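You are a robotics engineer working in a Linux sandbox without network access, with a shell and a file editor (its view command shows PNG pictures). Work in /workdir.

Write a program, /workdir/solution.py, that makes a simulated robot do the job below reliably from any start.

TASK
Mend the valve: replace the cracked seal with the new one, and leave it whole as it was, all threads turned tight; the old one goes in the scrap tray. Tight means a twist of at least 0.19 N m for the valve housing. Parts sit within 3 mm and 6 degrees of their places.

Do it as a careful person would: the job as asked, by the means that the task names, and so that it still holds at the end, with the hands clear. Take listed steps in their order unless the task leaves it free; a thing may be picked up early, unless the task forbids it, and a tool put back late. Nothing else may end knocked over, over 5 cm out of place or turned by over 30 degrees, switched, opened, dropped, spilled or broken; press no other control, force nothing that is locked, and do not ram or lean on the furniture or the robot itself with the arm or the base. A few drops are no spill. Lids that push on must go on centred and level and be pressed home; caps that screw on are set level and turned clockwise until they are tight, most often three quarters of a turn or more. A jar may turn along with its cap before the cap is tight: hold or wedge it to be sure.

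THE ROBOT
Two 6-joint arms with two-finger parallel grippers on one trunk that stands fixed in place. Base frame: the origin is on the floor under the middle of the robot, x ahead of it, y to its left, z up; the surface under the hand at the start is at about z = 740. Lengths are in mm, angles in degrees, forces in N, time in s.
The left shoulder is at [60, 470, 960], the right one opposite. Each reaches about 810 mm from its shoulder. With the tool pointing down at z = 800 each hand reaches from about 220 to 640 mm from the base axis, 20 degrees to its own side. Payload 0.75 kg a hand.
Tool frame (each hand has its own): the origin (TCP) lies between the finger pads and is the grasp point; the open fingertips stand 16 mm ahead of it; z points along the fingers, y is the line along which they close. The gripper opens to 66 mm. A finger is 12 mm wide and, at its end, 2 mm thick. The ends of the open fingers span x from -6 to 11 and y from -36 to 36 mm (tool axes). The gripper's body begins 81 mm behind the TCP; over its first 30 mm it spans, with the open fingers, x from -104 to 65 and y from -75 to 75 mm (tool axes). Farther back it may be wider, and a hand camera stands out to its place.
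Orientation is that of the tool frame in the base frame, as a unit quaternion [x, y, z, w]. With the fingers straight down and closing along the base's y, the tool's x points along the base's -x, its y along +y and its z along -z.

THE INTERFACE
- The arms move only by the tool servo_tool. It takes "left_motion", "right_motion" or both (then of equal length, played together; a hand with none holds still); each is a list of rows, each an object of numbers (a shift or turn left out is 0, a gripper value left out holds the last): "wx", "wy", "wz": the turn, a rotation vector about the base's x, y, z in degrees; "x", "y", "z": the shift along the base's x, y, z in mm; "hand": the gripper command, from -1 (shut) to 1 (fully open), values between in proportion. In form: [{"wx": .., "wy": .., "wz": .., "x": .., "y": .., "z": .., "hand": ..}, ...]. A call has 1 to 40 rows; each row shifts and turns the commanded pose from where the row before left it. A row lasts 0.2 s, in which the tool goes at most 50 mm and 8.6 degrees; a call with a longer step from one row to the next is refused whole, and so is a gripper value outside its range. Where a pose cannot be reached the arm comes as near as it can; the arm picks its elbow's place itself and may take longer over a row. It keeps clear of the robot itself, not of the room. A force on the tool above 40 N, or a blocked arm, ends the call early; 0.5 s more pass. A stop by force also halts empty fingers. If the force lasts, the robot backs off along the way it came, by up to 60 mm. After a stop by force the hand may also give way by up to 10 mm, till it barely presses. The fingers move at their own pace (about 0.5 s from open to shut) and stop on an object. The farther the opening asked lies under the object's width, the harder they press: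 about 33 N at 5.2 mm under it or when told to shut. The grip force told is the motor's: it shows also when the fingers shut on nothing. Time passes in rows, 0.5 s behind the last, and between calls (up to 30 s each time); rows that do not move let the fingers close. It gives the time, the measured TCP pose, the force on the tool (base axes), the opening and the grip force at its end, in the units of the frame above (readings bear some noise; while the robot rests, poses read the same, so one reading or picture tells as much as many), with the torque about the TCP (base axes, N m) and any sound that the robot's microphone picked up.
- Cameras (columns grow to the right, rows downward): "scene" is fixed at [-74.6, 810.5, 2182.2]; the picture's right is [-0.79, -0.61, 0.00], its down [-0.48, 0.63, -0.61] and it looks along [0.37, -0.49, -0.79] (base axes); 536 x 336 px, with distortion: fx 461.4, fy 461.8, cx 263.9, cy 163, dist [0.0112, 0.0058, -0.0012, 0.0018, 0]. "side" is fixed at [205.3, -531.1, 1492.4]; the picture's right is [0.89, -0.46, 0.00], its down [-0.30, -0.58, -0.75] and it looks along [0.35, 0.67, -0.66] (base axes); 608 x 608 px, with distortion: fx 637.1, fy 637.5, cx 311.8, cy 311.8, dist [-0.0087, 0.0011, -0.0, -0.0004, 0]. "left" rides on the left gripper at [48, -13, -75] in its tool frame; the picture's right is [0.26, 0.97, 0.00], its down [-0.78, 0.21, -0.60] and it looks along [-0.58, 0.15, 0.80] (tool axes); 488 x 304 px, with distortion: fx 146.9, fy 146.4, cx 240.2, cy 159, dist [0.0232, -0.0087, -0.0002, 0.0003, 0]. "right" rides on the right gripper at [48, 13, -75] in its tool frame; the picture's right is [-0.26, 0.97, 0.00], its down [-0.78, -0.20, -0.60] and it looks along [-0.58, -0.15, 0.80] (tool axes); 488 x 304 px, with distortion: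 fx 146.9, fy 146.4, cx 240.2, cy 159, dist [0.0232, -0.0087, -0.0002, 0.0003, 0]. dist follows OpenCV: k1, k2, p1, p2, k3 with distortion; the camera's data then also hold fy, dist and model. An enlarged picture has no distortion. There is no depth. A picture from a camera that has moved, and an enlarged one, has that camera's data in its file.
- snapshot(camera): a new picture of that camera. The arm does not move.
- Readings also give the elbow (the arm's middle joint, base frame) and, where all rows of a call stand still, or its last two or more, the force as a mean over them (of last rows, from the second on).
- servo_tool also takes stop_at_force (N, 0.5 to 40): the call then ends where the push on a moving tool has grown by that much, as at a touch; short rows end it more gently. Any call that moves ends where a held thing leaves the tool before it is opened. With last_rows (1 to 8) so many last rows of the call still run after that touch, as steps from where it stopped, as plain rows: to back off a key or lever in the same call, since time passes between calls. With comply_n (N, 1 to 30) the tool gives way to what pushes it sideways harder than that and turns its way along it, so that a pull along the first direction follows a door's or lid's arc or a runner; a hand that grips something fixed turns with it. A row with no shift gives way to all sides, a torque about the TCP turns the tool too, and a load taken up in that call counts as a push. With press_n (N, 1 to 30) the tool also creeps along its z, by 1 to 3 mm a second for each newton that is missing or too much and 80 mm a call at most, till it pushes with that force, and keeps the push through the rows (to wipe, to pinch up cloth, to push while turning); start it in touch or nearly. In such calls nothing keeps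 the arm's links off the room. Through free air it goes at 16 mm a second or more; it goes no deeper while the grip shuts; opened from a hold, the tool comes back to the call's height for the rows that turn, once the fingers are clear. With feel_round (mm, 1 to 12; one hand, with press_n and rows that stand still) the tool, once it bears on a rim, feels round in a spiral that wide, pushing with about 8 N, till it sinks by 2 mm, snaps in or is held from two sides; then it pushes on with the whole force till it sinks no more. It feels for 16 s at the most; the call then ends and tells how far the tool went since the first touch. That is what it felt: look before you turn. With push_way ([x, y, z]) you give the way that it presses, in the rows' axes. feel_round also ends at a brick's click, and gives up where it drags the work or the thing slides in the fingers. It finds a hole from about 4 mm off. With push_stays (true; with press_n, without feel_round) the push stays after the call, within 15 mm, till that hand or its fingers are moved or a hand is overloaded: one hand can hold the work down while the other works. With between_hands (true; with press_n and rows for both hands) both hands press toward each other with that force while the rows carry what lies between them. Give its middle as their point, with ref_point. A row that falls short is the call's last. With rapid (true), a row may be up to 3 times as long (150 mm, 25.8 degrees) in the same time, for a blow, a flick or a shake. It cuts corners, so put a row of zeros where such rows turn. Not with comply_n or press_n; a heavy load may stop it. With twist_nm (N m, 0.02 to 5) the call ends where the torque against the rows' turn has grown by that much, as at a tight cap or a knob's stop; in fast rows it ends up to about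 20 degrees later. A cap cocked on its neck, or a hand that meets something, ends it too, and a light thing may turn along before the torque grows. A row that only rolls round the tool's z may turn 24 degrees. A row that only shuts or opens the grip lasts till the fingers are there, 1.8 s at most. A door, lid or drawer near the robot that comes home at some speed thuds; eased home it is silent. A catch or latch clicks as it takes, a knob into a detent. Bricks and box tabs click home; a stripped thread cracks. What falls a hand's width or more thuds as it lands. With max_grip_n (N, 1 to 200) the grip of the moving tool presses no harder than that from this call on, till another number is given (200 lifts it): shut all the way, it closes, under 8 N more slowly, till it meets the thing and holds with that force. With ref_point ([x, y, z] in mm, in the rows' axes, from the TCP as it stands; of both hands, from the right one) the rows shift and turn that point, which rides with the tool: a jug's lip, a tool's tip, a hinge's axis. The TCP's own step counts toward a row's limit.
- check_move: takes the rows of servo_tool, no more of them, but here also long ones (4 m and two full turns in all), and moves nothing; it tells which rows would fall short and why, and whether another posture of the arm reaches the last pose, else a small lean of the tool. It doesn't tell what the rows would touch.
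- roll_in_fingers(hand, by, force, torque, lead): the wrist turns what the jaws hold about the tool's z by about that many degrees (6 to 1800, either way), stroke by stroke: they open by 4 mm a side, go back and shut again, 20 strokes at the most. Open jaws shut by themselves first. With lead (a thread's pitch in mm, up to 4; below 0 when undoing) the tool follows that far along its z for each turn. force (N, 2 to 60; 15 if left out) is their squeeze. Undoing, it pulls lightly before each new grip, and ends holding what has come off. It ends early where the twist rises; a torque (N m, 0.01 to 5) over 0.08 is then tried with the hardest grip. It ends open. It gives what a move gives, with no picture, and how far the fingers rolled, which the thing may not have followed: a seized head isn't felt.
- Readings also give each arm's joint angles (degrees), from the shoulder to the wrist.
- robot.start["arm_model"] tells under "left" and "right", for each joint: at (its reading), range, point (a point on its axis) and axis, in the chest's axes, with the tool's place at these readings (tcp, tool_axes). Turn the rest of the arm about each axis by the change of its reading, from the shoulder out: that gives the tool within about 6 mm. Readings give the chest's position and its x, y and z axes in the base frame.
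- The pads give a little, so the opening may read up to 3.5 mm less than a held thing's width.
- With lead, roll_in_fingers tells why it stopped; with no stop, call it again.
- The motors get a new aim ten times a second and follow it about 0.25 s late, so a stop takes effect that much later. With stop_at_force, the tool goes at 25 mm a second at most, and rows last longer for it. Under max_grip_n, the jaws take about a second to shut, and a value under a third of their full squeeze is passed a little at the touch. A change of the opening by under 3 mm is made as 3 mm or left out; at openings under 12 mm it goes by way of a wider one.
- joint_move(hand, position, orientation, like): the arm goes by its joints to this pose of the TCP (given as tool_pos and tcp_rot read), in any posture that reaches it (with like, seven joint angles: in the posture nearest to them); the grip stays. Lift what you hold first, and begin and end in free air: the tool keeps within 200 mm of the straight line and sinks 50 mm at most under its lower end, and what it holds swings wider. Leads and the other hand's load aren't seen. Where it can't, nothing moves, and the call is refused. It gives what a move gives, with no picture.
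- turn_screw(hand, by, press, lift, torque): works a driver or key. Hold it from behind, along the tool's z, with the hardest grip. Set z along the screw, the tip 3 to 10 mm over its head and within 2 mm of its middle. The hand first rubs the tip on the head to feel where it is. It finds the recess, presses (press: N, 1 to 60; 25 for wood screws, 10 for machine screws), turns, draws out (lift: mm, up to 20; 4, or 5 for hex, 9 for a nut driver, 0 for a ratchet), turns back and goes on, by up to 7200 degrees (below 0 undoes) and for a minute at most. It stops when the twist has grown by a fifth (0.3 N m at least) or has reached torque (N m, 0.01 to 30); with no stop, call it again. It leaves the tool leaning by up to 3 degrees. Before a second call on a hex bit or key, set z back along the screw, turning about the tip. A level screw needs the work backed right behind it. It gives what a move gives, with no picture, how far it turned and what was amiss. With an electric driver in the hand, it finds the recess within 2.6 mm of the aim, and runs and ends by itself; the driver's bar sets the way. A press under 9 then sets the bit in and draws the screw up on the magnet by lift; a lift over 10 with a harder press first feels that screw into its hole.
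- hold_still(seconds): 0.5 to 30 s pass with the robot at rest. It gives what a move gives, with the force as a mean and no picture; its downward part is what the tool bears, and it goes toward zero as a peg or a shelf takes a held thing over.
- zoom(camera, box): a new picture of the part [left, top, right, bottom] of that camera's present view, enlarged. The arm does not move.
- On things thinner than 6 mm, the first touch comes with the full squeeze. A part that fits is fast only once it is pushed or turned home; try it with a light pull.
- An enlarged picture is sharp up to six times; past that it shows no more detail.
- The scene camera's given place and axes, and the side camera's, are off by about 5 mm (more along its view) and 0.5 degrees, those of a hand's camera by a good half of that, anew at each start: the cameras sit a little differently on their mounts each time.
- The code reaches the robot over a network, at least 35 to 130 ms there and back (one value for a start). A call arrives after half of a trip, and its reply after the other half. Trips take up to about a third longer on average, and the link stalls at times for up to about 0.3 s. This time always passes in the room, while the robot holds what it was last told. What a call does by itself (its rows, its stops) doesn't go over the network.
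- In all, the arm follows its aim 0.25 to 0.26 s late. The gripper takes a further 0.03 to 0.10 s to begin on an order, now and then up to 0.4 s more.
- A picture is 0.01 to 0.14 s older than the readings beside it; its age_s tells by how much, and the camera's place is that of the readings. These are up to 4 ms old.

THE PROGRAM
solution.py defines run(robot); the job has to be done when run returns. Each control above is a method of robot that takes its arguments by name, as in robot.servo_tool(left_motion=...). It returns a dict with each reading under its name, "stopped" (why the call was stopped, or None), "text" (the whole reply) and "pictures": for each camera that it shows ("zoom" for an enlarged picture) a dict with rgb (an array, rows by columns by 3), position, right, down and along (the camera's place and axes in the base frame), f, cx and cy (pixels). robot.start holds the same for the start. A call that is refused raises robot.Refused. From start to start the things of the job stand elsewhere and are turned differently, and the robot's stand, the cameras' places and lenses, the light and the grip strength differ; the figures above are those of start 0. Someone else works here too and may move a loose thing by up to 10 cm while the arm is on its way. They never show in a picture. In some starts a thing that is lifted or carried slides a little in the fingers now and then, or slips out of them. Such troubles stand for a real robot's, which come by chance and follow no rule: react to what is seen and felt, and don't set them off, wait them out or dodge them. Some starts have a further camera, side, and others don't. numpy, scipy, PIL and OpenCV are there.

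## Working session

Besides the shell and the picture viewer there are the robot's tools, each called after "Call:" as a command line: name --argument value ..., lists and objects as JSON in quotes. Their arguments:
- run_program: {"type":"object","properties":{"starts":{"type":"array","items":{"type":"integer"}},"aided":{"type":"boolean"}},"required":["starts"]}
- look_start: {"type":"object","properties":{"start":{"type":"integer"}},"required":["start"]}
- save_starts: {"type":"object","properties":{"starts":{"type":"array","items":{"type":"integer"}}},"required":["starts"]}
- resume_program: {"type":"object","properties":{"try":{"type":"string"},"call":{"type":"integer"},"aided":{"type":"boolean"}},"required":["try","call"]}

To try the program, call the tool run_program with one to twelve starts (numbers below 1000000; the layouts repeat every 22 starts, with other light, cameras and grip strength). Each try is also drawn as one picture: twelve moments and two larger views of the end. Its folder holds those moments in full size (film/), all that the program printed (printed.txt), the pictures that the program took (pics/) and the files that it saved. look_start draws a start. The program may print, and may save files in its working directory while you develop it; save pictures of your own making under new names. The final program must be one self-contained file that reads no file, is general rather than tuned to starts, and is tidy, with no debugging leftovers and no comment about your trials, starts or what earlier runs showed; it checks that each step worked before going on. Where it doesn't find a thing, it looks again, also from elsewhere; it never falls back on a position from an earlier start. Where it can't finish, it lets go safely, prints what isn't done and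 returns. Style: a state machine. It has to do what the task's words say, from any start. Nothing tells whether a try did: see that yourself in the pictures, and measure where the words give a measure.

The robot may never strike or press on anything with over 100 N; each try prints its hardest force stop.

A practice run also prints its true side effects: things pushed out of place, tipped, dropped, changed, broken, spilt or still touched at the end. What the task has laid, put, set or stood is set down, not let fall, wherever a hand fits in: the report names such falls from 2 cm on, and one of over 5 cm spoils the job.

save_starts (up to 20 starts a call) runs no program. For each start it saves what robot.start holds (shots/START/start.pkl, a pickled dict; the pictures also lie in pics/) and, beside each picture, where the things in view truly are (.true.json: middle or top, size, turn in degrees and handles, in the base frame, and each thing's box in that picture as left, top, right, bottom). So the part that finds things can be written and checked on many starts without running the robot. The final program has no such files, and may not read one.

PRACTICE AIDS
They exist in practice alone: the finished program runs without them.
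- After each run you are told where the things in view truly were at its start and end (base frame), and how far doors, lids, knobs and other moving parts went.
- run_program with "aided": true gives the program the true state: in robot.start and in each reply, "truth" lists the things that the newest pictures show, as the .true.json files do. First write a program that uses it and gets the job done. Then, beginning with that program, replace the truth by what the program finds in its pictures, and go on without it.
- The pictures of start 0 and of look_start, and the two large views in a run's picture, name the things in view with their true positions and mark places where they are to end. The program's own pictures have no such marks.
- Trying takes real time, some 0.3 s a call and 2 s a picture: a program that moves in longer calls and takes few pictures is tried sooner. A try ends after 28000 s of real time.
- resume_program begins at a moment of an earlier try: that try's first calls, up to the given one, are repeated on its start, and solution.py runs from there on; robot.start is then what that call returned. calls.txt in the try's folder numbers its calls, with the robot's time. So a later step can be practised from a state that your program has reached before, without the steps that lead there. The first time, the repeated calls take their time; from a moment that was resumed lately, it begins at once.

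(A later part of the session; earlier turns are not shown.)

```bash
cd /workdir && cat p3_things.py p4_arm.py
```

```text
# ---------------------------------------------------------------- the things of the job

TABLE = 740.0
HERE = np.eye(4)


def both_fingers(points):
    return [Block("black", np.array(points, float) * [1, side, 1]) for side in (1, -1)]


# The hand's frame is the tool's, moved to the middle between the fingertips.
TIPS = pose([3.6, 0, 16])
FINGER_ENDS = both_fingers([(x, y, 0) for x in (-5, 5) for y in (0.1, 1.7)]
                           + [(15.1, 6, -54), (15.7, 25.2, -54), (-24.3, 5.4, -54), (-24, 22, -54)])
KNUCKLES = both_fingers([(x, y, z) for x, z in ((15, -54), (19, -60), (21, -72), (16, -84), (-32, -84), (-30, -66))
                         for y in (6, 27)])


def fingers(shapes, width):
    return [(shape, pose([0, side * width / 2, 0])) for shape, side in zip(shapes, (1, -1))]


def placed(body, T):
    return [(shape, T @ place) for shape, place in body]


def solid(colour, corners, light=1.0):
    return [(Turned(colour, corners, light), HERE)]


def lining(colour, radius, height):
    """The shaded wall of a bore."""
    return solid(colour, [(radius - 0.03, 0), (radius, 0), (radius, height + 0.01), (radius - 0.03, height + 0.01)], 0.5)


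def hollow(colour, radius, height):
    """A dark round opening."""
    return solid(colour, [(0, height), (radius, height), (radius, height + 0.02), (0, height + 0.02)], 0.4)


class Thing:
    """Something rigid, with its origin in the middle of its underside, that rides on a carrier.

    tips is the height at which the fingertips take it, width how wide it is there, seat its height on the piston.
    """

    def __init__(self, name, colour, radius, height, shapes, tips=0, width=0, seat=0):
        self.name, self.colour, self.radius, self.height, self.shapes = name, colour, radius, height, shapes
        self.tips, self.width, self.seat = tips, width, seat
        self.carrier, self.offset, self.riders, self.fixed = None, HERE, [], False

    @property
    def place(self):
        return self.offset if self.carrier is None else self.carrier.place @ self.offset

    @property
    def spot(self):
        return self.place[:3, 3]

    @property
    def soft(self):
        return "seal" in self.name

    @property
    def round(self):
        return isinstance(self.shapes[0][0], Turned)

    @property
    def top(self):
        return apply(self.place, self.corners())[:, 2].max()

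    @property
    def bottom(self):
        return apply(self.place, self.corners())[:, 2].min()

    @property
    def level(self):
        """Its height on its carrier."""
        return self.offset[2, 3]

    def put(self, carrier, offset):
        if self.carrier is not None:
            self.carrier.riders.remove(self)
        self.carrier, self.offset = carrier, offset
        if carrier is not None:
            carrier.riders.append(self)

    def leave(self, carrier, place):
        self.put(carrier, inv(carrier.place) @ place)

    def lose(self):
        if not self.fixed:
            self.put(None, self.place)

    def body(self, without=None):
        return self.shapes + [piece for rider in self.riders if rider is not without
                              for piece in placed(rider.body(without), rider.offset)]

    def corners(self):
        """Points round the thing and its riders, in its own frame."""
        own = [self.radius * heading(a) + z * UP for a in range(0, 360, 45) for z in (0, self.height)]
        return np.vstack([own] + [apply(rider.offset, rider.corners()) for rider in self.riders])


def make_valve():
    block = [(slab("wood", 62, 62, 3, [(0, 0, 1.1), (0, 19.8, 1.4)]), HERE)]
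    base = solid("grey", [(0, 19.8), (42.1, 19.8), (42.1, 25.8, 0.8), (25.7, 25.8), (25.7, 35), (20.5, 35),
                          (20.5, 47, 0.8), (16.5, 47), (16.5, 29), (0, 29)])
    return Thing("valve", "wood", 88, 20, block + base)


def make_stand():
    return Thing("stand", "wood", 32, 27, solid("wood", [(0, 0), (32, 0), (32, 7.5, 0.8), (17, 7.5), (17, 20, 1),
                                                         (11, 20), (11, 27, 1.5), (0, 27)]))


def make_tray():
    return Thing("scrap tray", "yellow", 78, 25, [(slab("wood", 50, 65, 10, [(0, 0, 2), (0, 25, 1)]), HERE)])


def make_housing():
    return Thing("housing", "white", 29.5, 76, lining("white", 26.5, 76)
                 + solid("white", [(26.5, 0), (29.46, 0, 0.5), (29.46, 76, 0.7), (26.5, 76)]), 62, 59)


def make_piston():
    return Thing("piston", "white", 16, 106, hollow("white", 8.9, 106)
                 + solid("white", [(0, 0), (16.1, 0, 1), (16.1, 18), (12.13, 18), (12.13, 106, 1.2), (0, 106)]), 88, 24)


def make_seal(name, colour):
    return Thing(name, colour, 25, 4, solid(colour, [(12.55, 0), (25.05, 0, 1.05), (25.05, 4, 1.05), (12.55, 4)]),
                 -0.7, 50, 18)


def make_collar():
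    return Thing("collar", "orange", 22, 16, lining("orange", 12.8, 16)
                 + solid("orange", [(12.8, 0), (22.1, 0, 0.6), (22.1, 3.4, 0.8), (17.1, 3.4), (17.1, 16, 1.2),
                                    (12.8, 16)]), 6.5, 34, 22)


def make_float():
    return Thing("float", "blue", 24, 24, lining("blue", 12.8, 24)
                 + solid("blue", [(12.8, 0), (24, 0, 2), (24, 24, 2), (12.8, 24)]), 7, 48, 38)


def make_lid():
    return Thing("lid", "grey", 29.5, 18, lining("grey", 13, 18)
                 + solid("grey", [(13, 0), (26, 0), (26, 6), (29.45, 6), (29.45, 18, 2.3), (13, 18)]), 8.5, 59, 62)


def make_funnel():
    return Thing("funnel", "green", 19, 38, hollow("green", 16.6, 38)
                 + solid("green", [(0, 0), (8.8, 0), (8.8, 10), (12.7, 10), (12.7, 24), (19, 34.5), (19, 38, 0.5),
                                   (0, 38)]), 23, 36.5, 96)


# The piston's dark bore and the black seal as they show from below, against any light background.
UNDERSIDE = (hollow("black", 9, -0.05) + solid("table", [(0, 0), (16.1, 0, 1), (16.1, 18), (0, 18)])
             + placed(make_seal("seal", "black").shapes, pose(18 * UP)))
# ---------------------------------------------------------------- the arms

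JOINTS = [0, 1, 3, 4, 5, 6]
STILL = np.zeros(6)


class Trouble(Exception):
    """A step did not work."""


class OutOfReach(Trouble):
    """A pose is beyond the arm."""


def cross_matrix(v):
    return np.cross(np.eye(3), v)


def carried(offset):
    """Maps a shift and turn about one point to those about a point at this offset from it."""
    M = np.eye(6)
    M[:3, 3:] = -np.radians(cross_matrix(offset))
    return M


class Chain:
    """An arm's kinematics as its motors read them."""

    def __init__(self, start, side):
        model, chest = start["arm_model"][side], np.array(start["chest position"])
        self.at, self.range = np.array(model["at"])[JOINTS], np.array(model["range"])[JOINTS]
        self.points, self.axes = np.array(model["point"])[JOINTS] + chest, unit(np.array(model["axis"])[JOINTS])
        self.tool = pose(model["tcp"] + chest, Rotation.from_matrix(np.transpose(model["tool_axes"])).as_matrix())

    def forward(self, q):
        """The tool's pose, and its shift and turn for a degree of each joint."""
        T, points, axes = np.eye(4), [], []
        for point, axis, R in zip(self.points, self.axes, turn(self.axes * (q - self.at)[:, None])):
            points.append(apply(T, point))
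            axes.append(T[:3, :3] @ axis)
            T = T @ pose(point - R @ point, R)
        T = T @ self.tool
        return T, np.vstack([np.radians(np.cross(axes, T[:3, 3] - points)).T, np.transpose(axes)])


def solve(forward, goal, q):
    """The joint angles near q at which forward gives the goal, or None."""
    for _ in range(40):
        T, J = forward(q)
        miss = gap(goal, T)
        if np.abs(miss).max() < 0.005:
            return q
        step = np.linalg.solve(J.T @ J + 1e-4 * np.eye(6), J.T @ miss)
        q = q + step * min(1, 15 / np.abs(step).max())
    return None


class Arm:
    """Moves one hand by its true pose.

    The true pose is the read one plus errors that a Kalman filter learns from pictures: joint offsets, sag,
    offsets of the hand and of the mount, and a rest that holds only near the last picture's posture.
    Each joint sticks within a band of its command, so commands lead by the band's edge.
    """

    ERRORS = np.r_[[2.5] * 6, [0.6] * 3, [3] * 3, [1] * 3, [12, 12, 3, 0.5, 0.5, 2], [0.8] * 3, [0.2] * 3]
    LAGS = np.r_[4, 4, 8, 0.7, 0.7, 0.4, [0.6] * 6, 0.04, 0.2, 0.08, 0.08, 0.08, 0.08, 0.05, 0.3, 0.2, 0.1, 0.1, 0.1]
    STICKING = np.array([0.06, 0.12, 0.12, 0.1, 0.12, 0.15])
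    STIFFNESS = np.array([150, 240, 280, 60, 200, 60])

    def __init__(self, robot, side):
        self.robot, self.side, self.chain = robot, side, Chain(robot.start, side)
        self.shoulder, self.partner = self.chain.points[1], None
        self.take_reading(robot.start)
        self.aim_q, self.aim = self.q, self.chain.forward(self.q)[0]
        self.lags = np.r_[np.zeros(12), 0.16, 1.05, 0.3, 0.2, 0.2, 0.3, np.zeros(6)]
        self.lag_doubt = np.diag(self.LAGS ** 2)
        self.eye_read = self.eye = inv(self.chain.tool @ TIPS) @ View(robot.start["pictures"][side]).read
        self.errors, self.doubt, self.seen_q = np.zeros(27), np.diag(self.ERRORS ** 2), self.q
        self.picture_size = robot.start["pictures"][side]["rgb"].shape[1::-1]
        self.lens = View(robot.start["pictures"][side])

    def take_reading(self, reply):
        read = pose(reply[self.side + "_tool_pos"], Rotation.from_quat(reply[self.side + "_tcp_rot"]).as_matrix())
        q = np.array(reply[self.side + "_joint angles"])[JOINTS]
        T, J = self.chain.forward(q)
        weight = 1 / np.array([0.12] * 3 + [0.04] * 3) ** 2
        self.q = q + np.linalg.solve((J.T * weight) @ J + np.eye(6) / 0.04 ** 2, (J.T * weight) @ gap(read, T))
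        self.width, self.reply = reply[self.side + "_gripper_width"], reply

    def call(self, name, **arguments):
        reply = getattr(self.robot, name)(**arguments)
        self.take_reading(reply)
        self.partner.take_reading(reply)
        self.stopped = reply["stopped"] or ("out of reach" if "out of reach" in reply["text"] else None)
        if self.stopped or name == "joint_move":
            self.lose_aim()

    # The true pose.

    def nearness(self, q):
        return np.exp(-np.sum(((q - self.seen_q) / [20, 20, 25, 20, 25, 50]) ** 2))

    def model(self, q):
        """The hand's true pose, and its rates by the joints and by the errors."""
        e, near = self.errors, self.nearness(q)
        sag = np.zeros((6, 3))
        sag[[1, 2, 4], [0, 1, 2]] = self.chain.forward(q)[1][2, [1, 2, 4]] / 8
        tool, J = self.chain.forward(q + e[:6] + sag @ e[6:9])
        T = tool @ TIPS @ pose(e[9:12], turn(e[12:15]))
        J = carried(T[:3, 3] - tool[:3, 3]) @ J
        mount = carried(T[:3, 3] - self.shoulder)
        T = nudged(T, mount @ e[15:21] + near * e[21:])
        return T, J, np.hstack([J, J @ sag, np.kron(np.eye(2), T[:3, :3]), mount, near * np.eye(6)])

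    @property
    def place(self):
        return self.model(self.q)[0]

    def learn(self, view, fit, place, unknown):
        """Takes in that the picture shows a thing at place, as fit tells, but for the unknown shifts and turns.

        Tells whether that is believable; if it is not, nothing is learnt.
        """
        near = self.nearness(view.q)
        fade = np.r_[np.ones(21), [0.95 * near] * 6]
        self.errors, self.seen_q = self.errors * fade, view.q
        self.doubt = self.doubt * np.outer(fade, fade) + np.diag((1 - fade ** 2) * self.ERRORS ** 2)
        seen = place @ inv(fit.T) @ inv(self.eye)
        G = np.kron(np.eye(2), (seen @ self.eye)[:3, :3].T) @ carried(place[:3, 3] - seen[:3, 3])
        slack = 50 * carried(seen[:3, 3] - place[:3, 3])[:, unknown]
        noise = 6 * np.linalg.inv(G.T @ fit.info @ G) + np.diag([0.1] * 3 + [0.03] * 3) ** 2 + slack @ slack.T
        before = self.errors
        for _ in range(3):
            T, _, A = self.model(view.q)
            weight, news = np.linalg.inv(A @ self.doubt @ A.T + noise), gap(seen, T) + A @ (self.errors - before)
            gain = self.doubt @ A.T @ weight
            self.errors = before + gain @ news
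        self.surprise = news @ weight @ news
        if self.surprise > 60:
            self.errors = before
            return False
        self.doubt = self.doubt - gain @ A @ self.doubt
        view.camera = self.model(view.q)[0] @ self.eye
        return True

    # Looking.

    def look(self, points=None):
        """A picture from the hand's camera, enlarged to hold these points if any are given."""
        if points is None:
            view = View(self.robot.snapshot(camera=self.side)["pictures"][self.side])
        else:
            uv = self.lens.project(apply(inv(self.place @ self.eye), points))
            view = zoom(self.robot, self.side, uv, self.picture_size)
        view.q = solve(self.chain.forward, view.read @ inv(TIPS @ self.eye_read), self.q)
        view.q = self.q if view.q is None else view.q
        view.camera = self.model(view.q)[0] @ self.eye
        view.hide([(shape, inv(self.eye) @ T) for shapes in (FINGER_ENDS, KNUCKLES)
                   for shape, T in fingers(shapes, self.width)], 0.008)
        return view

    def find_fingers(self):
        """Finds where the camera sits on the hand from where it sees the open fingers."""
        view = self.look(apply(self.place, [(x, y, z) for x in (-12, 12) for y in (-42, 42) for z in (6, -15)]))
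        view.hidden[:] = 0
        view.hide([(shape, inv(self.eye) @ T) for shape, T in fingers(KNUCKLES, self.width)], 0.15)
        fit = Fit(view, fingers(FINGER_ENDS, self.width), inv(self.eye), [4, 4, 4, 0.2, 0.2, 0.2])
        if fit.share > 0.7:
            self.eye = inv(fit.T)
        return fit.share > 0.7

    # Moving.

    def joints_for(self, goal, q=None):
        q = solve(lambda q: self.model(q)[:2], goal, self.q if q is None else q)
        if q is None:
            raise OutOfReach(f"the {self.side} hand does not reach {goal[:3, 3].round()}")
        return q

    def lead_rates(self, q, way):
        """How the lead that each joint's command needs, going that way, depends on the lags."""
        T, J = self.chain.forward(q)
        offset = np.linalg.solve(J.T @ J + 1e-4 * np.eye(6), J.T) @ block_diag(np.eye(3), T[:3, :3])
        return np.hstack([offset, np.diag(J[2] / 8), np.diag(way), np.eye(6)])

    def command(self, q, way=STILL):
        return q + self.lead_rates(q, way) @ self.lags

    def send(self, aims, grip=None, **options):
        """Commands these joint angles, one row each; tells why the call stopped early, if it did."""
        rows = []
        for q in aims:
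            T = self.chain.forward(q)[0]
            rows.append(dict(zip(("x", "y", "z", "wx", "wy", "wz"), map(float, gap(T, self.aim)))))
            self.aim, self.aim_q = T, q
            if grip is not None:
                rows[-1]["hand"] = float(np.clip(grip / 33 - 1, -1, 1))
        self.call("servo_tool", **{self.side + "_motion": rows}, **options)
        return self.stopped

    def lose_aim(self):
        self.aim_q = self.command(self.q)
        self.aim = self.chain.forward(self.aim_q)[0]
        self.lag_doubt[:6, :6] += np.diag(2 * self.LAGS[:6]) ** 2

    def follow(self, path, free=True, **options):
        """Leads the joints along the path and eases them; in free air, learns the lags from where they end."""
        start, last, way, aims = self.q, self.q, STILL, []
        for q in path:
            moves = np.abs(q - last) > 0.03
            way, last = np.where(moves, np.sign(q - last), way), np.where(moves, q, last)
            aims.append(self.command(q, way))
        stopped = self.send(aims + [aims[-1]] * 2 + [self.command(path[-1])], **options)
        drift = 0.02 + 0.004 * np.abs(path[-1] - start).max()
        self.lag_doubt[18:, 18:] += np.diag(drift * self.LAGS[18:] / 0.2) ** 2
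        if free and not stopped:
            A = self.lead_rates(self.q, way)[way != 0]
            noise = np.diag(self.STICKING[way != 0] ** 2)
            gain = self.lag_doubt @ A.T @ np.linalg.inv(A @ self.lag_doubt @ A.T + noise)
            self.lags = self.lags + gain @ ((aims[-1] - self.q)[way != 0] - A @ self.lags)
            self.lag_doubt = self.lag_doubt - gain @ A @ self.lag_doubt
        return stopped

    def line(self, goal, speed):
        """Joint angles, one for each row, along the straight way to the goal."""
        start = self.place
        way = gap(goal, start)
        rows = max(np.linalg.norm(way[:3]) / (0.2 * speed), np.linalg.norm(way[3:]) / min(0.1 * speed, 5.0))
        count = int(np.clip(1.3 * rows + 2, 2, 37))
        u = np.arange(1, count + 1) / count
        path = [self.q]
        for share in u - 0.3 * np.sin(2 * np.pi * u) / (2 * np.pi):
            path.append(self.joints_for(nudged(start, share * way), path[-1]))
        return path[1:]

    def move(self, goal, speed=120, **options):
        return self.follow(self.line(goal, speed), **options)

    def settle(self, goal, within=0.4, tries=8):
        """Closes the last gap: by the whole arm, and the last millimetre by the wrist alone."""
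        for i in range(tries):
            T, J, _ = self.model(self.q)
            miss = gap(goal, T)
            if np.linalg.norm(miss[:2]) > 1.5 or abs(miss[2]) > 2 or np.abs(miss[3:]).max() > 0.8:
                self.move(goal, 20)
            elif np.linalg.norm(miss[:2]) > within:
                self.follow([self.q + np.r_[0, 0, 0, np.linalg.solve(J[[0, 1, 5], 3:], [*miss[:2], 0])]])
            else:
                return i
        return tries

    def swing(self, goal, like):
        """Goes to the goal by the joints, in the posture near like."""
        q = self.joints_for(goal, like)
        T = self.chain.forward(self.command(q))[0]
        self.call("joint_move", hand=self.side, position=T[:3, 3].tolist(),
                  orientation=Rotation.from_matrix(T[:3, :3]).as_quat().tolist(), like=np.insert(q, 2, 0).tolist())

    def shove(self, work, goal, most, step):
        """Goes to the goal along the work's axis, with up to most newtons; tells how far it fell short.

        The work may give way, as in the other hand; the goal then moves with it.
        """
        start = work.place
        goal, force, trim, stalls = inv(start) @ goal, 0.0, np.zeros(6), 0
        sign = np.sign((goal - inv(start) @ self.place)[2, 3])

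        def left():
            return sign * (goal - inv(work.place) @ self.place)[2, 3]

        for _ in range(150):
            before = left()
            if before < 0.4 or stalls > 2:
                break
            T, J, _ = self.model(self.q)
            trim = np.clip(0.9 * trim + 0.4 * gap(along(work.place, -sign * before) @ goal, T), -3, 3)
            q = self.joints_for(nudged(along(work.place, -sign * max(before - step, 0)) @ goal, trim))
            give = np.degrees(np.degrees(sign * work.place[:3, 2] @ J[:3]) / 1000 / self.STIFFNESS)
            if self.send([self.command(q, np.clip((q - self.q) / 0.05, -1, 1)) + force * give] * 2):
                force, stalls = 0.5 * force, stalls + 1
                continue
            stalls += force >= most and before - left() < 0.3
            force = np.clip(force + min(step, before) - (before - left()), 0, most)
        short = left()
        self.send([self.command(self.q)] * 2)
        if np.linalg.norm((work.place - start)[:3, 3]) > 3:
            self.move(start @ inv(work.place) @ self.place, 20, free=False)
        return short


def zoom(robot, camera, uv, size):
    """An enlarged picture of the box round these pixels."""
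    size = np.array(size)
    low, high = uv.min(0), uv.max(0)
    half = np.clip((high - low).astype(float) / size, 1 / 6, 1).max() * size / 2
    middle = np.clip((low + high) / 2, half, size - half)
    box = np.round(np.r_[middle - half, middle + half]).astype(int)
    return View(robot.zoom(camera=camera, box=box.tolist())["pictures"]["zoom"])
```

```bash
cd /workdir && cat p5_hands.py
```

```text
# ---------------------------------------------------------------- what a hand can do

REACH = 575  # of the wrist, from the shoulder
BENCH = np.array([[240, -500], [720, 700]])  # the corners of the part of the table that the hands can use
HAND_BODY = [(45, 0), (65, 35), (120, 85)]  # radius, and the height over the fingertips at which it begins


def stood(T, z=TABLE):
    """The pose set upright at this height."""
    return pose([T[0, 3], T[1, 3], z], turn(upright(T)) @ T[:3, :3])


def turned_about(T, point, vector):
    return pose(point) @ pose(axes=turn(vector)) @ pose(-np.asarray(point, float)) @ T


def aligned(axis, target):
    """The least turn that takes one unit vector to another."""
    return turn(unit(np.cross(axis, target)) * np.degrees(np.arccos(np.clip(axis @ target, -1, 1))))


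class Hand(Arm):
    """An arm that sees, takes and lays the things on a table."""

    def __init__(self, robot, side, table):
        super().__init__(robot, side)
        self.table, self.riders, self.grip = table, [], 0.0

    def call(self, name, **arguments):
        super().call(name, **arguments)
        for hand in (self, self.partner):
            if hand.held and hand.width < hand.grip - (15 if hand.held.soft else 5):
                thing = hand.held
                thing.lose()
                raise Trouble(f"the {thing.name} has slipped out of the {hand.side} hand")

    @property
    def held(self):
        return self.riders[0] if self.riders else None

    def heard(self, sound):
        return any(line.startswith("heard") and sound in line for line in self.reply["text"].split("\n"))

    def distance(self, point):
        return np.linalg.norm((point - self.shoulder)[:2])

    def axes_at(self, point, lean=0.0, twist=0.0):
        """The hand's axes with its camera looking away from the shoulder."""
        return hand_axes(bearing(point - self.shoulder) + twist, lean)

    def over(self, thing, height, lean=0.0, twist=0.0):
        """The hand's pose with the fingertips on the thing's axis."""
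        axes = aligned(UP, thing.place[:3, 2]) @ self.axes_at(thing.spot, lean, twist)
        return along(pose(along(thing.place, height + 4)[:3, 3], axes), 4)

    def stretch(self, goal):
        """How far the wrist is from the shoulder with the hand at the goal."""
        return np.linalg.norm(along(goal, -200)[:3, 3] - self.shoulder - self.errors[15:18])

    def lean_for(self, point):
        """The least lean at which the fingertips reach the point with ease."""
        for lean in range(0, 56, 2):
            if self.stretch(pose(point, self.axes_at(point, lean))) < REACH:
                return lean
        raise OutOfReach(f"the {self.side} hand does not reach {point.round()}")

    # Seeing.

    def scenery(self, thing, near, view):
        """The shapes, in the camera's frame, of all that is near a point, but for one thing."""
        pieces = [piece for other in self.table.riders + self.riders + self.partner.riders
                  if other is not thing and np.linalg.norm((other.spot - near)[:2]) < 200
                  for piece in placed(other.body(thing), other.place)]
        if self.partner.held:
            pieces += placed(fingers(FINGER_ENDS, self.partner.width), self.partner.place)
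        return placed(pieces, inv(view.camera))

    def fit(self, thing, shift, tip, body=None, guess=None):
        """Looks at a thing that may be off by shift (mm) and tip (degrees), and fits its shape.

        With a guess, the thing is expected there instead of at its place, and turned any way.
        """
        place, widen = thing.place if guess is None else guess, 1 + shift / thing.radius
        view = self.look(apply(place, thing.corners() * [widen, widen, 1]))
        others, spread = self.scenery(thing, place[:3, 3], view), [shift] * 3 + [tip, tip, 0.01 if thing.round else 2 * tip]
        spins = [0] if guess is None or thing.round or thing.fixed else range(0, 180, 15)
        fits = [best_fit(view, body or thing.body(), inv(view.camera) @ place @ pose(axes=turn(spin * UP)), spread, others)
                for spin in spins]
        return view, max(fits, key=lambda fit: fit.share * fit.count)

    def sight(self, thing, shift=5, tip=1.5, guess=None):
        """Looks at a thing that stands on the table, and learns from it where it and the hand are."""
        view, fit = self.fit(thing, shift, tip, guess=guess)
        if not fit.sound:
            return False
        if thing.fixed:
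            return self.learn(view, fit, thing.place, [])
        floor = (thing.place if guess is None else guess)[2, 3]
        if not self.learn(view, fit, stood(view.camera @ fit.T, floor), [0, 1, 5]):
            return False
        thing.leave(thing.carrier if guess is None else self.table, stood(view.camera @ fit.T, floor))
        return True

    def outlook(self, point, distance, lean=0):
        """A pose from which the camera sees the point past the fingers."""
        for lean in range(lean, 71, 5):
            goal = pose(point, self.axes_at(point, lean)) @ pose([-40, 0, -distance])
            if self.stretch(goal) < REACH - 20:
                return goal
        raise OutOfReach(f"the {self.side} hand cannot look at {point.round()}")

    def spot_out(self, thing, mark):
        """Looks for the colour of the mark, a part of the thing, and tries the likeliest patches."""
        height = (inv(thing.place) @ mark.place)[2, 3] + 0.8 * mark.height
        found = [(abs(np.log(width / 1.8 / mark.radius + 1e-6)), point - height * UP)
                 for point, width in patches(self.look(), mark.colour, TABLE + height)
                 if (BENCH[0] < point[:2]).all() and (point[:2] < BENCH[1]).all()]
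        return any(self.sight(thing, 7, 4, pose(spot, thing.place[:3, :3] if thing.fixed else None))
                   for misfit, spot in sorted(found, key=lambda f: f[0])[:4] if misfit < 0.7)

    def search(self, thing, mark, around):
        """Looks for a thing, first around a point and then from ever farther off."""
        for dx, dy in ((0, 0), (-110, 0), (0, 130), (0, -130), (90, 0), (-110, 200), (-110, -200)):
            point = np.r_[np.clip(around[:2] + [dx, dy], BENCH[0] + 60, BENCH[1] - 120), TABLE]
            try:
                self.go(self.outlook(point, 300, 10))
            except OutOfReach:
                continue
            if self.spot_out(thing, mark):
                return True
        return False

    def measure(self, thing, tip=4):
        """Measures how a thing lies in the fingers of either hand."""
        if thing.soft and self.grip < 46.5:
            return
        for shift, tip in ((3, tip), (8, 12)):
            view, fit = self.fit(thing, shift, tip)
            if fit.sound:
                thing.leave(thing.carrier, view.camera @ fit.T)
                return
        raise Trouble(f"the {thing.name} is not in the hand as it should be")

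    def gauge(self, ring, carrier, heights):
        """Looks for a ring on the carrier's axis, at about one of these heights, and notes where it sits."""
        ring.put(None, ring.place)
        view = self.look(np.vstack([apply(along(carrier.place, h), 1.2 * ring.corners()) for h in heights]))
        axis = inv(view.camera) @ carrier.place
        others = self.scenery(ring, carrier.spot, view)
        fit = max((Fit(view, ring.body(), along(axis, h), [1.5, 1.5, 5, 1, 1, 0.01], others) for h in heights),
                  key=lambda fit: fit.share * fit.count)
        found = (inv(axis) @ fit.T)[:3, 3]
        if fit.sound and np.linalg.norm(found[:2]) < 5:
            ring.put(carrier, pose(found[2] * UP))
        return ring.carrier is carrier

    # Moving.

    def straight(self, goal, speed=120, **options):
        stopped = self.move(goal, speed, **options)
        if stopped:
            raise Trouble(stopped)

    def clear_height(self, a, b):
        """How high the fingertips must be to pass from a to b over all that is in the way."""
        body = list(HAND_BODY)
        if self.held:
            body.append((self.held.radius + 8, self.held.bottom - self.place[2, 3]))
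        way = a[:2] + np.linspace(0, 1, 40)[:, None] * (b - a)[:2]
        tops = [(np.linalg.norm(way - thing.spot[:2], axis=1).min() - thing.radius, thing.top)
                for thing in self.table.riders + self.partner.riders] + [(0, TABLE + 5)]
        return 15 + max(top - height for far, top in tops for radius, height in body if far < radius)

    def go(self, goal, speed=120):
        """Goes to the goal: up, across and down as far as needed."""
        here = self.place
        height = self.clear_height(here[:3, 3], goal[:3, 3])
        if np.linalg.norm((goal - here)[:2, 3]) > 12:
            if here[2, 3] < height - 3:
                self.straight(raised(here, height - here[2, 3]), min(speed, 60))
            if goal[2, 3] < height - 3:
                self.straight(raised(goal, height - goal[2, 3]), speed)
                speed = min(speed, 60)
        self.straight(goal, speed)

    def rise(self, height, speed=50):
        self.straight(raised(self.place, height - self.place[2, 3]), speed, free=False)

    def carrying(self, place, axes):
        """The hand's pose, with about these axes, that has the held thing on the axis of place."""
        T = pose(axes=axes) @ self.held.offset
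        R = aligned(T[:3, 2], place[:3, 2])
        return pose(place[:3, 3] - R @ T[:3, 3], R @ axes)

    def slide(self, work, goal, most):
        """Like shove for a loose fit: in whole strokes, since parts that pause on the way tend to catch."""
        goal = inv(work.place) @ goal
        for _ in range(6):
            if not self.move(work.place @ goal, 25, free=False, stop_at_force=15):
                break
            left = (goal - inv(work.place) @ self.place)[2, 3]
            if abs(left) < 12 or self.shove(work, along(work.place, np.sign(left) * 7 - left) @ goal, most, 2) > 5:
                break
        return abs((goal - inv(work.place) @ self.place)[2, 3])

    # Taking and laying.

    def jaws(self, width, force=200):
        self.send([self.aim_q] * (3 if width else 8), grip=width, max_grip_n=force)

    def close_on(self, thing, width=None, force=200):
        self.jaws(0, force)
        if not -5 < self.width - (width or thing.width) < 3:
            raise Trouble(f"the fingers missed the {thing.name}")
        self.grip = self.width

    def release(self, carrier, place=None, opening=66):
        thing = self.held
        thing.leave(carrier, thing.place if place is None else place)
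        self.jaws(opening)

    def reach_down(self, thing, tips, lean=0.0, twist=0.0):
        """Lowers the fingertips along the thing's axis to this height."""
        self.straight(self.over(thing, tips + 6, lean, twist), 30)
        self.settle(self.over(thing, tips + 6, lean, twist), 0.6)
        self.straight(self.over(thing, tips, lean, twist), 15, free=False)

    def grasp(self, thing, lean=0.0, twist=0.0):
        """Comes down over a thing whose place is known, and takes it."""
        self.reach_down(thing, max(thing.tips, TABLE - 0.5 - thing.spot[2]), lean, twist)
        if thing.soft and thing.carrier is self.table:
            self.close_on(thing, thing.width - 5, 6)
        else:
            self.close_on(thing)
        thing.leave(self, thing.place)

    def confirm(self, thing, shift):
        if not self.sight(thing, shift):
            thing.lose()
            raise Trouble(f"the {thing.name} is not where it was")

    def approach(self, thing, above, shift, lean=0.0):
        """Hovers over a thing on the table and makes sure where it is."""
        self.go(self.over(thing, thing.top - thing.spot[2] + above, lean))
        self.confirm(thing, shift)

    def pick(self, thing, lean=0.0):
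        """Takes a thing up from where it lies."""
        for above, shift in ((45, 10), (15, 3)):
            self.approach(thing, above, shift, lean)
        self.grasp(thing, lean)
        self.rise(self.place[2, 3] + 25, 30)

    def lay(self, carrier, place, twist=0.0):
        """Sets the held thing down at a place and lets go."""
        thing, axes = self.held, self.axes_at(place[:3, 3], twist=twist)
        self.go(self.carrying(raised(place, 30), axes), 90)
        self.measure(thing)
        self.straight(self.carrying(raised(place, 6), axes), 30)
        self.straight(self.carrying(raised(place, -2.5), axes), 15, free=False)
        self.release(carrier, stood(thing.place, place[2, 3]), min(thing.width + 10, 66))
        self.rise(max(thing.top, carrier.top) + 25)
        self.jaws(66)
```

```bash
cd /workdir && cat p7_job.py
```

```text
# ---------------------------------------------------------------- the job

LEFT_FRONT, MIDDLE, RIGHT_FRONT = (np.array([500, y, TABLE]) for y in (280, 20, -220))  # where to look first
LEFT_REST, RIGHT_REST = np.array([300, 450, TABLE + 220]), np.array([330, -280, TABLE + 220])
MEETING = np.array([360, 130, TABLE + 165])  # where the right hand holds the piston by its foot
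ASIDE = np.array([520, -330, TABLE + 190])  # where it waits with it
RIGHT_TURNING = np.array([500, -160, TABLE + 220])  # where its wrist has room to turn over
FINGERS_DOWN, FINGERS_LEVEL = np.array([35, 0, 108, 0, 75, 0.0]), np.array([45, 20, 130, 0, -70, 0.0])
LEVEL = 105  # the lean at which the fingers pass under the seal


class Job:
    """The state machine. Each state does one step and checks it; next_state picks by what lies where."""

    def __init__(self, robot):
        self.table = Thing("table", "table", 0, 0, [])
        self.left, self.right = Hand(robot, "left", self.table), Hand(robot, "right", self.table)
        self.left.partner, self.right.partner = self.right, self.left
        self.valve, self.stand, self.tray = make_valve(), make_stand(), make_tray()
        self.housing, self.piston, self.lid = make_housing(), make_piston(), make_lid()
        self.collar, self.float, self.funnel = make_collar(), make_float(), make_funnel()
        self.old, self.new = make_seal("cracked seal", "black"), make_seal("new seal", "red")
        for thing, height in ((self.housing, 26), (self.piston, 29), (self.lid, 96)):
            thing.put(self.valve, pose(height * UP))
        for thing in (self.old, self.collar, self.float, self.funnel):
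            thing.put(self.piston, pose(thing.seat * UP))
        self.new.put(self.stand, pose(20 * UP))
        self.done = set()

    def next_state(self):
        left, right, piston = self.left, self.right, self.piston
        if "arms known" not in self.done:
            return self.find_valve if not self.valve.fixed else self.find_rest
        if self.lost:
            return self.park if left.held else self.find_lost
        if self.old.carrier is piston:
            if self.funnel.carrier is piston:
                return self.pull_funnel
            if left.held not in (None, piston):
                return self.park
            return {self.valve: self.lift_stack, left: self.hand_over, right: self.strip}[piston.carrier]
        if left.held is self.old:
            return self.pass_old_seal
        for ring, state in ((self.new, self.start_seal), (self.collar, self.thread_collar),
                            (self.float, self.thread_float)):
            if ring.carrier is not piston:
                return state
        if piston.carrier is not self.valve:
            return self.lower_stack if piston.carrier is left else self.take_stack
        for step, state in (("seal home", self.press_seal), ("lid home", self.fit_lid),
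                            ("funnel home", self.fit_funnel), ("old seal scrapped", self.scrap_seal),
                            ("hands clear", self.leave)):
            if step not in self.done:
                return state
        return None

    # Helpers.

    @property
    def lost(self):
        things = (self.piston, self.stand, self.tray, self.new, self.collar, self.float, self.lid, self.funnel, self.old)
        return next((thing for thing in things if thing.carrier is None), None)

    def free_spot(self, thing, wish, hands, keep_off=()):
        """The place nearest to wish at which these hands have room to lay and take the thing."""
        x, y = np.meshgrid(np.arange(300, self.valve.spot[0] + 1, 10), np.arange(-200, 701, 10))
        spots = np.stack([x.ravel(), y.ravel(), np.full(x.size, TABLE)], 1)
        lack = np.zeros(len(spots))
        for hand in hands:
            far = np.linalg.norm((spots - hand.shoulder)[:, :2], axis=1)
            lack += np.maximum(far - REACH, 0) + np.maximum(290 - far, 0)
        rooms = [(other.spot, other.radius + (125 if max(other.top - TABLE, thing.height) > 80 else 70))
                 for other in self.table.riders if other is not thing]
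        for point, room in rooms + list(keep_off):
            lack += np.maximum(room - np.linalg.norm((spots - point)[:, :2], axis=1), 0)
        return pose(spots[np.argmin(20 * lack + np.linalg.norm((spots - wish)[:, :2], axis=1))])

    def set_down(self, hand, place):
        thing = hand.held
        hand.lay(self.table, place)
        hand.confirm(thing, 5)

    @property
    def lean(self):
        """The left hand's lean at the valve."""
        return self.left.lean_for(self.valve.spot + 30 * heading(bearing(self.valve.spot - self.left.shoulder)) + 210 * UP)

    def rest(self, hand):
        place = LEFT_REST if hand is self.left else RIGHT_REST
        hand.go(pose(place, hand.axes_at(place)))

    def bring_over(self, target, height, axes, tip=4):
        """Brings what the left hand holds to just over this height on the target's axis."""
        hand = self.left
        beside = pose((30 if target is self.valve else 45) * unit(-axes[:, 0] * [1, 1, 0]) + 15 * UP)
        hand.go(beside @ hand.carrying(along(target.place, height), axes), 90)
        hand.measure(hand.held)
        if target.carrier is self.right:
            hand.measure(target, tip)
        elif not hand.sight(target, 4):
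            raise Trouble(f"the {target.name} does not show")
        hand.straight(hand.carrying(along(target.place, height + 8), axes), 40)
        hand.straight(hand.carrying(along(target.place, height + 3), axes), 20)
        hand.settle(hand.carrying(along(target.place, height + 3), axes), 0.25)

    def push_to(self, target, height, axes, most, step=1.5):
        """Pushes what the left hand holds down the target's axis; tells how far it fell short."""
        return self.left.shove(target, self.left.carrying(along(target.place, height), axes), most, step)

    def slide_to(self, target, height, axes):
        return self.left.slide(target, self.left.carrying(along(target.place, height), axes), 15)

    def present(self, axes):
        """Has the right hand hold the piston upright at the meeting place, under the left hand with these axes."""
        left, right, piston = self.left, self.right, self.piston
        if np.linalg.norm(piston.spot - MEETING) > 25 or tilt(piston.place) > 4:
            left.go(pose(MEETING + (piston.height + 60) * UP, axes), 90)
            right.straight(right.carrying(pose(MEETING), right.axes_at(MEETING, LEVEL)), 80)

    def step_aside(self):
        """Gets the right hand with the piston out of the left hand's way."""
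        left, right, piston = self.left, self.right, self.piston
        if right.held is piston and np.linalg.norm(piston.spot - ASIDE) > 50:
            if np.linalg.norm((left.place[:3, 3] - piston.spot)[:2]) < 150:
                left.rise(piston.top + 25)
            right.straight(right.carrying(pose(ASIDE), right.axes_at(ASIDE, LEVEL)), 80)

    def turn_right_down(self):
        """Draws the empty right hand back and turns its fingers down again."""
        right = self.right
        right.jaws(66)
        if np.linalg.norm(right.place[:3, 3] - MEETING) < 90:
            right.straight(pose(-70 * unit(right.place[:3, 2] * [1, 1, 0])) @ right.place, 50)
        right.straight(pose(RIGHT_TURNING, right.axes_at(RIGHT_TURNING, 80)))
        right.swing(pose(RIGHT_REST, right.axes_at(RIGHT_REST)), FINGERS_DOWN)

    def fetch(self, part, lean=0):
        hand = self.left
        if not hand.held:
            if part.spot[1] < MEETING[1] + 150:
                self.step_aside()
            hand.pick(part, max(lean, hand.lean_for(part.spot + 45 * UP)))

    def let_go_on(self, carrier, height):
        """The left hand leaves a part at about this height on the carrier, and looks how high it sits."""
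        hand, part = self.left, self.left.held
        hand.release(carrier, along(carrier.place, height))
        hand.rise(carrier.top + 25)
        return self.check_level(part, carrier, height)

    def check_level(self, part, carrier, height):
        if self.piston.carrier is self.right:
            self.left.measure(self.piston)
        else:
            self.left.sight(self.valve, 3)
        if not self.left.gauge(part, carrier, [height]):
            raise Trouble(f"the {part.name} does not show on the {carrier.name}")
        return part.level

    # The states.

    def find_valve(self):
        left, right, valve = self.left, self.right, self.valve
        self.rest(right)
        left.straight(left.outlook(LEFT_FRONT, 330, 20))
        if not (left.find_fingers() and right.find_fingers()):
            raise Trouble("the fingers do not show")
        if not left.search(valve, self.funnel, LEFT_FRONT):
            raise Trouble("the valve is not found")
        for offset, yaw, lean in (([-50, 0, 220], 0, 0), ([-90, 90, 130], -40, 0), ([-80, -50, 160], 30, 15),
                                  ([0, 0, 190], 0, self.lean)):
            left.straight(pose(valve.spot + offset, hand_axes(yaw, lean)))
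            if not left.sight(valve, 10, 3):
                raise Trouble("the valve does not show from near by")
            valve.fixed = True

    def find_rest(self):
        left, right, valve = self.left, self.right, self.valve
        if not left.search(self.stand, self.new, MIDDLE):
            raise Trouble("the new seal is not found")
        self.rest(left)
        right.go(right.outlook(valve.spot + 60 * UP, 330, 45))
        right.spot_out(valve, self.funnel)
        if not right.search(self.tray, self.tray, RIGHT_FRONT):
            raise Trouble("the scrap tray is not found")
        self.rest(right)
        self.done.add("arms known")

    def pull_funnel(self):
        hand, funnel = self.left, self.funnel
        hand.approach(self.valve, 22, 5, self.lean)
        hand.grasp(funnel, self.lean)
        start = hand.place
        cocked = turned_about(start, apply(funnel.place, 10 * UP), [3, 0, 0])
        for height in range(1, 40):
            q = hand.joints_for(raised(cocked, height))
            hand.send([hand.command(q, np.clip((q - hand.q) / 0.05, -1, 1))] * 2)
            if hand.heard("pop"):
                break
        hand.straight(raised(start, 32), 30, free=False)
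        hand.measure(funnel)

    def park(self):
        hand = self.left
        wish = hand.shoulder + 380 * heading(bearing(self.valve.spot - hand.shoulder) + 35)
        self.set_down(hand, self.free_spot(hand.held, wish, [hand], [(MEETING, 180)]))

    def lift_stack(self):
        hand, piston = self.left, self.piston
        hand.approach(self.valve, 29, 5, self.lean)
        hand.grasp(piston, self.lean)
        self.lid.put(piston, pose(self.lid.seat * UP))
        goal = raised(hand.place, 117 - piston.spot[2] + TABLE)
        if hand.shove(self.valve, raised(hand.place, 14), 25, 3) > 5 or hand.slide(self.valve, goal, 20) > 5:
            raise Trouble("the piston does not come out")

    def hand_over(self):
        left, right, piston = self.left, self.right, self.piston
        left.go(left.carrying(pose(MEETING), left.axes_at(MEETING)), 80)
        left.measure(piston)
        right.swing(pose(RIGHT_TURNING, right.axes_at(RIGHT_TURNING, 80)), FINGERS_LEVEL)
        axes = right.axes_at(MEETING, LEVEL)
        ahead = unit(axes[:, 2] * [1, 1, 0])
        right.straight(pose(MEETING - 110 * ahead + 20 * UP, axes))
        for back, shift, tip in ((70, 15, 4), (35, 4, 2)):
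            right.straight(pose(piston.spot - back * ahead + 8 * UP, axes), 60)
            view, fit = right.fit(piston, shift, tip, UNDERSIDE)
            if fit.share < 0.6 or not right.learn(view, fit, piston.place, [5]):
                raise Trouble("the piston's foot does not show")
        right.straight(pose(piston.spot - 22 * ahead + 8 * UP, axes), 30)
        right.straight(pose(piston.spot + 5 * ahead + 8 * UP, axes), 30)
        right.close_on(piston, 32)
        left.release(right)
        left.rise(piston.top + 25)

    def strip(self):
        hand, piston = self.left, self.piston
        ring = max(piston.riders, key=lambda rider: rider.level)
        twist = (bearing(self.right.shoulder - MEETING) - bearing(MEETING - hand.shoulder)) % 180 - 90
        self.present(hand.axes_at(MEETING, twist=twist))
        hand.go(hand.over(piston, piston.height + 25, twist=twist))
        hand.measure(piston)
        way = piston.height + 10 - ring.level
        hand.grasp(ring, twist=twist)
        axis = piston.place[:3, 2]
        hand.straight(turned_about(hand.place, ring.spot, -11 * axis), 30, free=False)
        goal = pose(axis * way) @ hand.place
        if (hand.shove(piston, goal, 20, 4) if ring.soft else hand.slide(piston, goal, 15)) > 5:
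            raise Trouble(f"the {ring.name} sticks on the tube")
        hand.measure(ring)

    def pass_old_seal(self):
        hand, right = self.left, self.right
        self.step_aside()
        self.set_down(hand, self.free_spot(hand.held, np.array([330, 0, TABLE]), [hand, right]))

    def start_seal(self):
        hand, seal, piston = self.left, self.new, self.piston
        if not hand.held:
            self.step_aside()
            lean = hand.lean_for(seal.spot + 20 * UP)
            if seal.carrier is self.stand:
                hand.approach(self.stand, 43, 10, lean)
            hand.pick(seal, lean)
        lean = 180 - tilt(seal.offset)
        axes = hand.axes_at(MEETING, lean, -lean)
        self.present(axes)
        self.bring_over(piston, piston.height, axes)
        if self.push_to(piston, piston.height - 16, axes, 20) > 3:
            raise Trouble("the new seal does not go on the tube")
        hand.release(piston, along(piston.place, piston.height - 16))
        hand.rise(piston.top + 25)

    def thread_collar(self):
        hand, piston, collar = self.left, self.piston, self.collar
        self.fetch(collar)
        axes = hand.axes_at(MEETING)
        self.present(axes)
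        self.bring_over(piston, piston.height, axes, 0.02)
        self.slide_to(piston, self.new.level + 4, axes)
        if self.push_to(piston, collar.seat + 3, axes, 24, 2.5) > 8:
            raise Trouble("the collar does not push the seal down")
        self.new.put(piston, pose((self.new.seat + 5) * UP))
        self.new.put(piston, pose((self.let_go_on(piston, collar.seat + 5) - 4) * UP))

    def thread_float(self):
        hand, piston, level = self.left, self.piston, self.collar.level + self.collar.height
        self.fetch(self.float)
        axes = hand.axes_at(MEETING)
        self.present(axes)
        self.bring_over(piston, piston.height, axes)
        if self.slide_to(piston, level, axes) > 4:
            raise Trouble("the float sticks on the tube")
        self.let_go_on(piston, level)

    def take_stack(self):
        left, piston = self.left, self.piston
        self.present(left.axes_at(MEETING))
        left.go(left.over(piston, piston.height + 25, self.lean))
        left.measure(piston)
        left.grasp(piston, self.lean)
        self.turn_right_down()

    def lower_stack(self):
        hand, valve = self.left, self.valve
        axes = hand.axes_at(valve.spot, self.lean)
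        self.bring_over(valve, 102, axes)
        if self.slide_to(valve, 29, axes) > 4:
            raise Trouble("the piston sticks in the housing")
        hand.release(valve, along(valve.place, 29))
        hand.rise(valve.top + 25)

    def press_seal(self):
        hand, piston, ring = self.left, self.piston, self.float
        hand.approach(self.valve, 25, 3, self.lean)
        hand.jaws(29)
        hand.reach_down(piston, ring.level + ring.height + 1, self.lean)
        hand.shove(piston, hand.over(piston, ring.seat + ring.height - 5, self.lean), 24, 1.5)
        hand.rise(piston.top + 25)
        hand.jaws(66)
        if self.check_level(ring, piston, ring.seat) > ring.seat + 1.2:
            raise Trouble("the new seal does not go home")
        for part in piston.riders:
            part.put(piston, pose(part.seat * UP))
        self.done.add("seal home")

    def fit_lid(self):
        hand, valve = self.left, self.valve
        self.fetch(self.lid, self.lean)
        axes = hand.axes_at(valve.spot, self.lean)
        self.bring_over(valve, 135, axes)
        self.slide_to(valve, 104, axes)
        self.push_to(valve, 93, axes, 22)
        if self.let_go_on(valve, 96) > 97.5:
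            raise Trouble("the lid is not home")
        self.done.add("lid home")

    def fit_funnel(self):
        hand, funnel, valve = self.left, self.funnel, self.valve
        self.fetch(funnel, self.lean)
        axes = hand.axes_at(valve.spot, self.lean)
        self.bring_over(valve, 135, axes)
        self.push_to(valve, 122, axes, 22, 1)
        if self.let_go_on(self.piston, funnel.seat) > funnel.seat + 1.5:
            raise Trouble("the funnel is not home")
        self.done.add("funnel home")

    def scrap_seal(self):
        hand, tray = self.right, self.tray
        self.rest(self.left)
        lean = hand.lean_for(tray.spot + 40 * UP)
        if not hand.held:
            hand.pick(self.old, lean)
        hand.go(hand.outlook(tray.spot, 130, lean))
        hand.confirm(tray, 8)
        twist = (bearing(tray.place[:3, 0]) - bearing(tray.spot - hand.shoulder) + 90) % 180 - 90
        hand.lay(tray, raised(tray.place, 7), twist)
        self.done.add("old seal scrapped")

    def leave(self):
        self.rest(self.left)
        self.rest(self.right)
        self.done.add("hands clear")

    # The states that deal with troubles.

    def recover(self):
        """Gets the hands free of the work."""
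        left, right, part = self.left, self.right, self.left.held
        if not right.held and right.place[2, 2] > -0.5:
            self.turn_right_down()
        for work in (self.piston, self.valve):
            if part and part is not work and np.linalg.norm((part.spot - work.spot)[:2]) < 20:
                if part.bottom < work.top + 5:
                    left.shove(work, raised(left.place, work.top + 10 - part.bottom), 22, 3)
        for hand in (left, right):
            if not hand.held:
                hand.jaws(min(max(hand.width, 22) + 8, 66))
                here = hand.place[:3, 3]
                hand.rise(max(hand.clear_height(here, here) + 10, here[2] + 20))
                hand.jaws(66)

    def find_lost(self):
        """Looks for a thing where it may have dropped back to, and then on the table."""
        left, right, piston, thing = self.left, self.right, self.piston, self.lost
        for work in (piston, self.valve, self.stand):
            if work is not thing and work.carrier and np.linalg.norm((thing.spot - work.spot)[:2]) < 40:
                if self.find_on(work, thing):
                    return
        self.step_aside()
        hands = [hand for hand in (left, right) if hand.held is not piston]
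        for hand in sorted(hands, key=lambda hand: hand.distance(thing.spot)):
            if hand.search(thing, self.new if thing is self.stand else thing, thing.spot):
                return
            self.rest(hand)
        raise Trouble(f"the {thing.name} is not found")

    def find_on(self, work, thing):
        hand, piston, valve = self.left, self.piston, self.valve
        if work is piston and piston.carrier is self.right:
            hand.go(hand.over(piston, piston.height + 45))
            hand.measure(piston)
        else:
            hand.approach(valve if work is piston else work, 45, 5, hand.lean_for(work.spot + (work.height + 65) * UP))
        if work is self.stand:
            return hand.gauge(thing, work, [20])
        if work is piston:
            return thing is not self.lid and hand.gauge(thing, piston, range(thing.seat, piston.height, 12))
        if self.lid.carrier is piston and thing is piston:
            self.lid.put(valve, pose(96 * UP))
        return hand.gauge(thing, valve, [29, 40] if thing is piston else [96, 108, 120])
```

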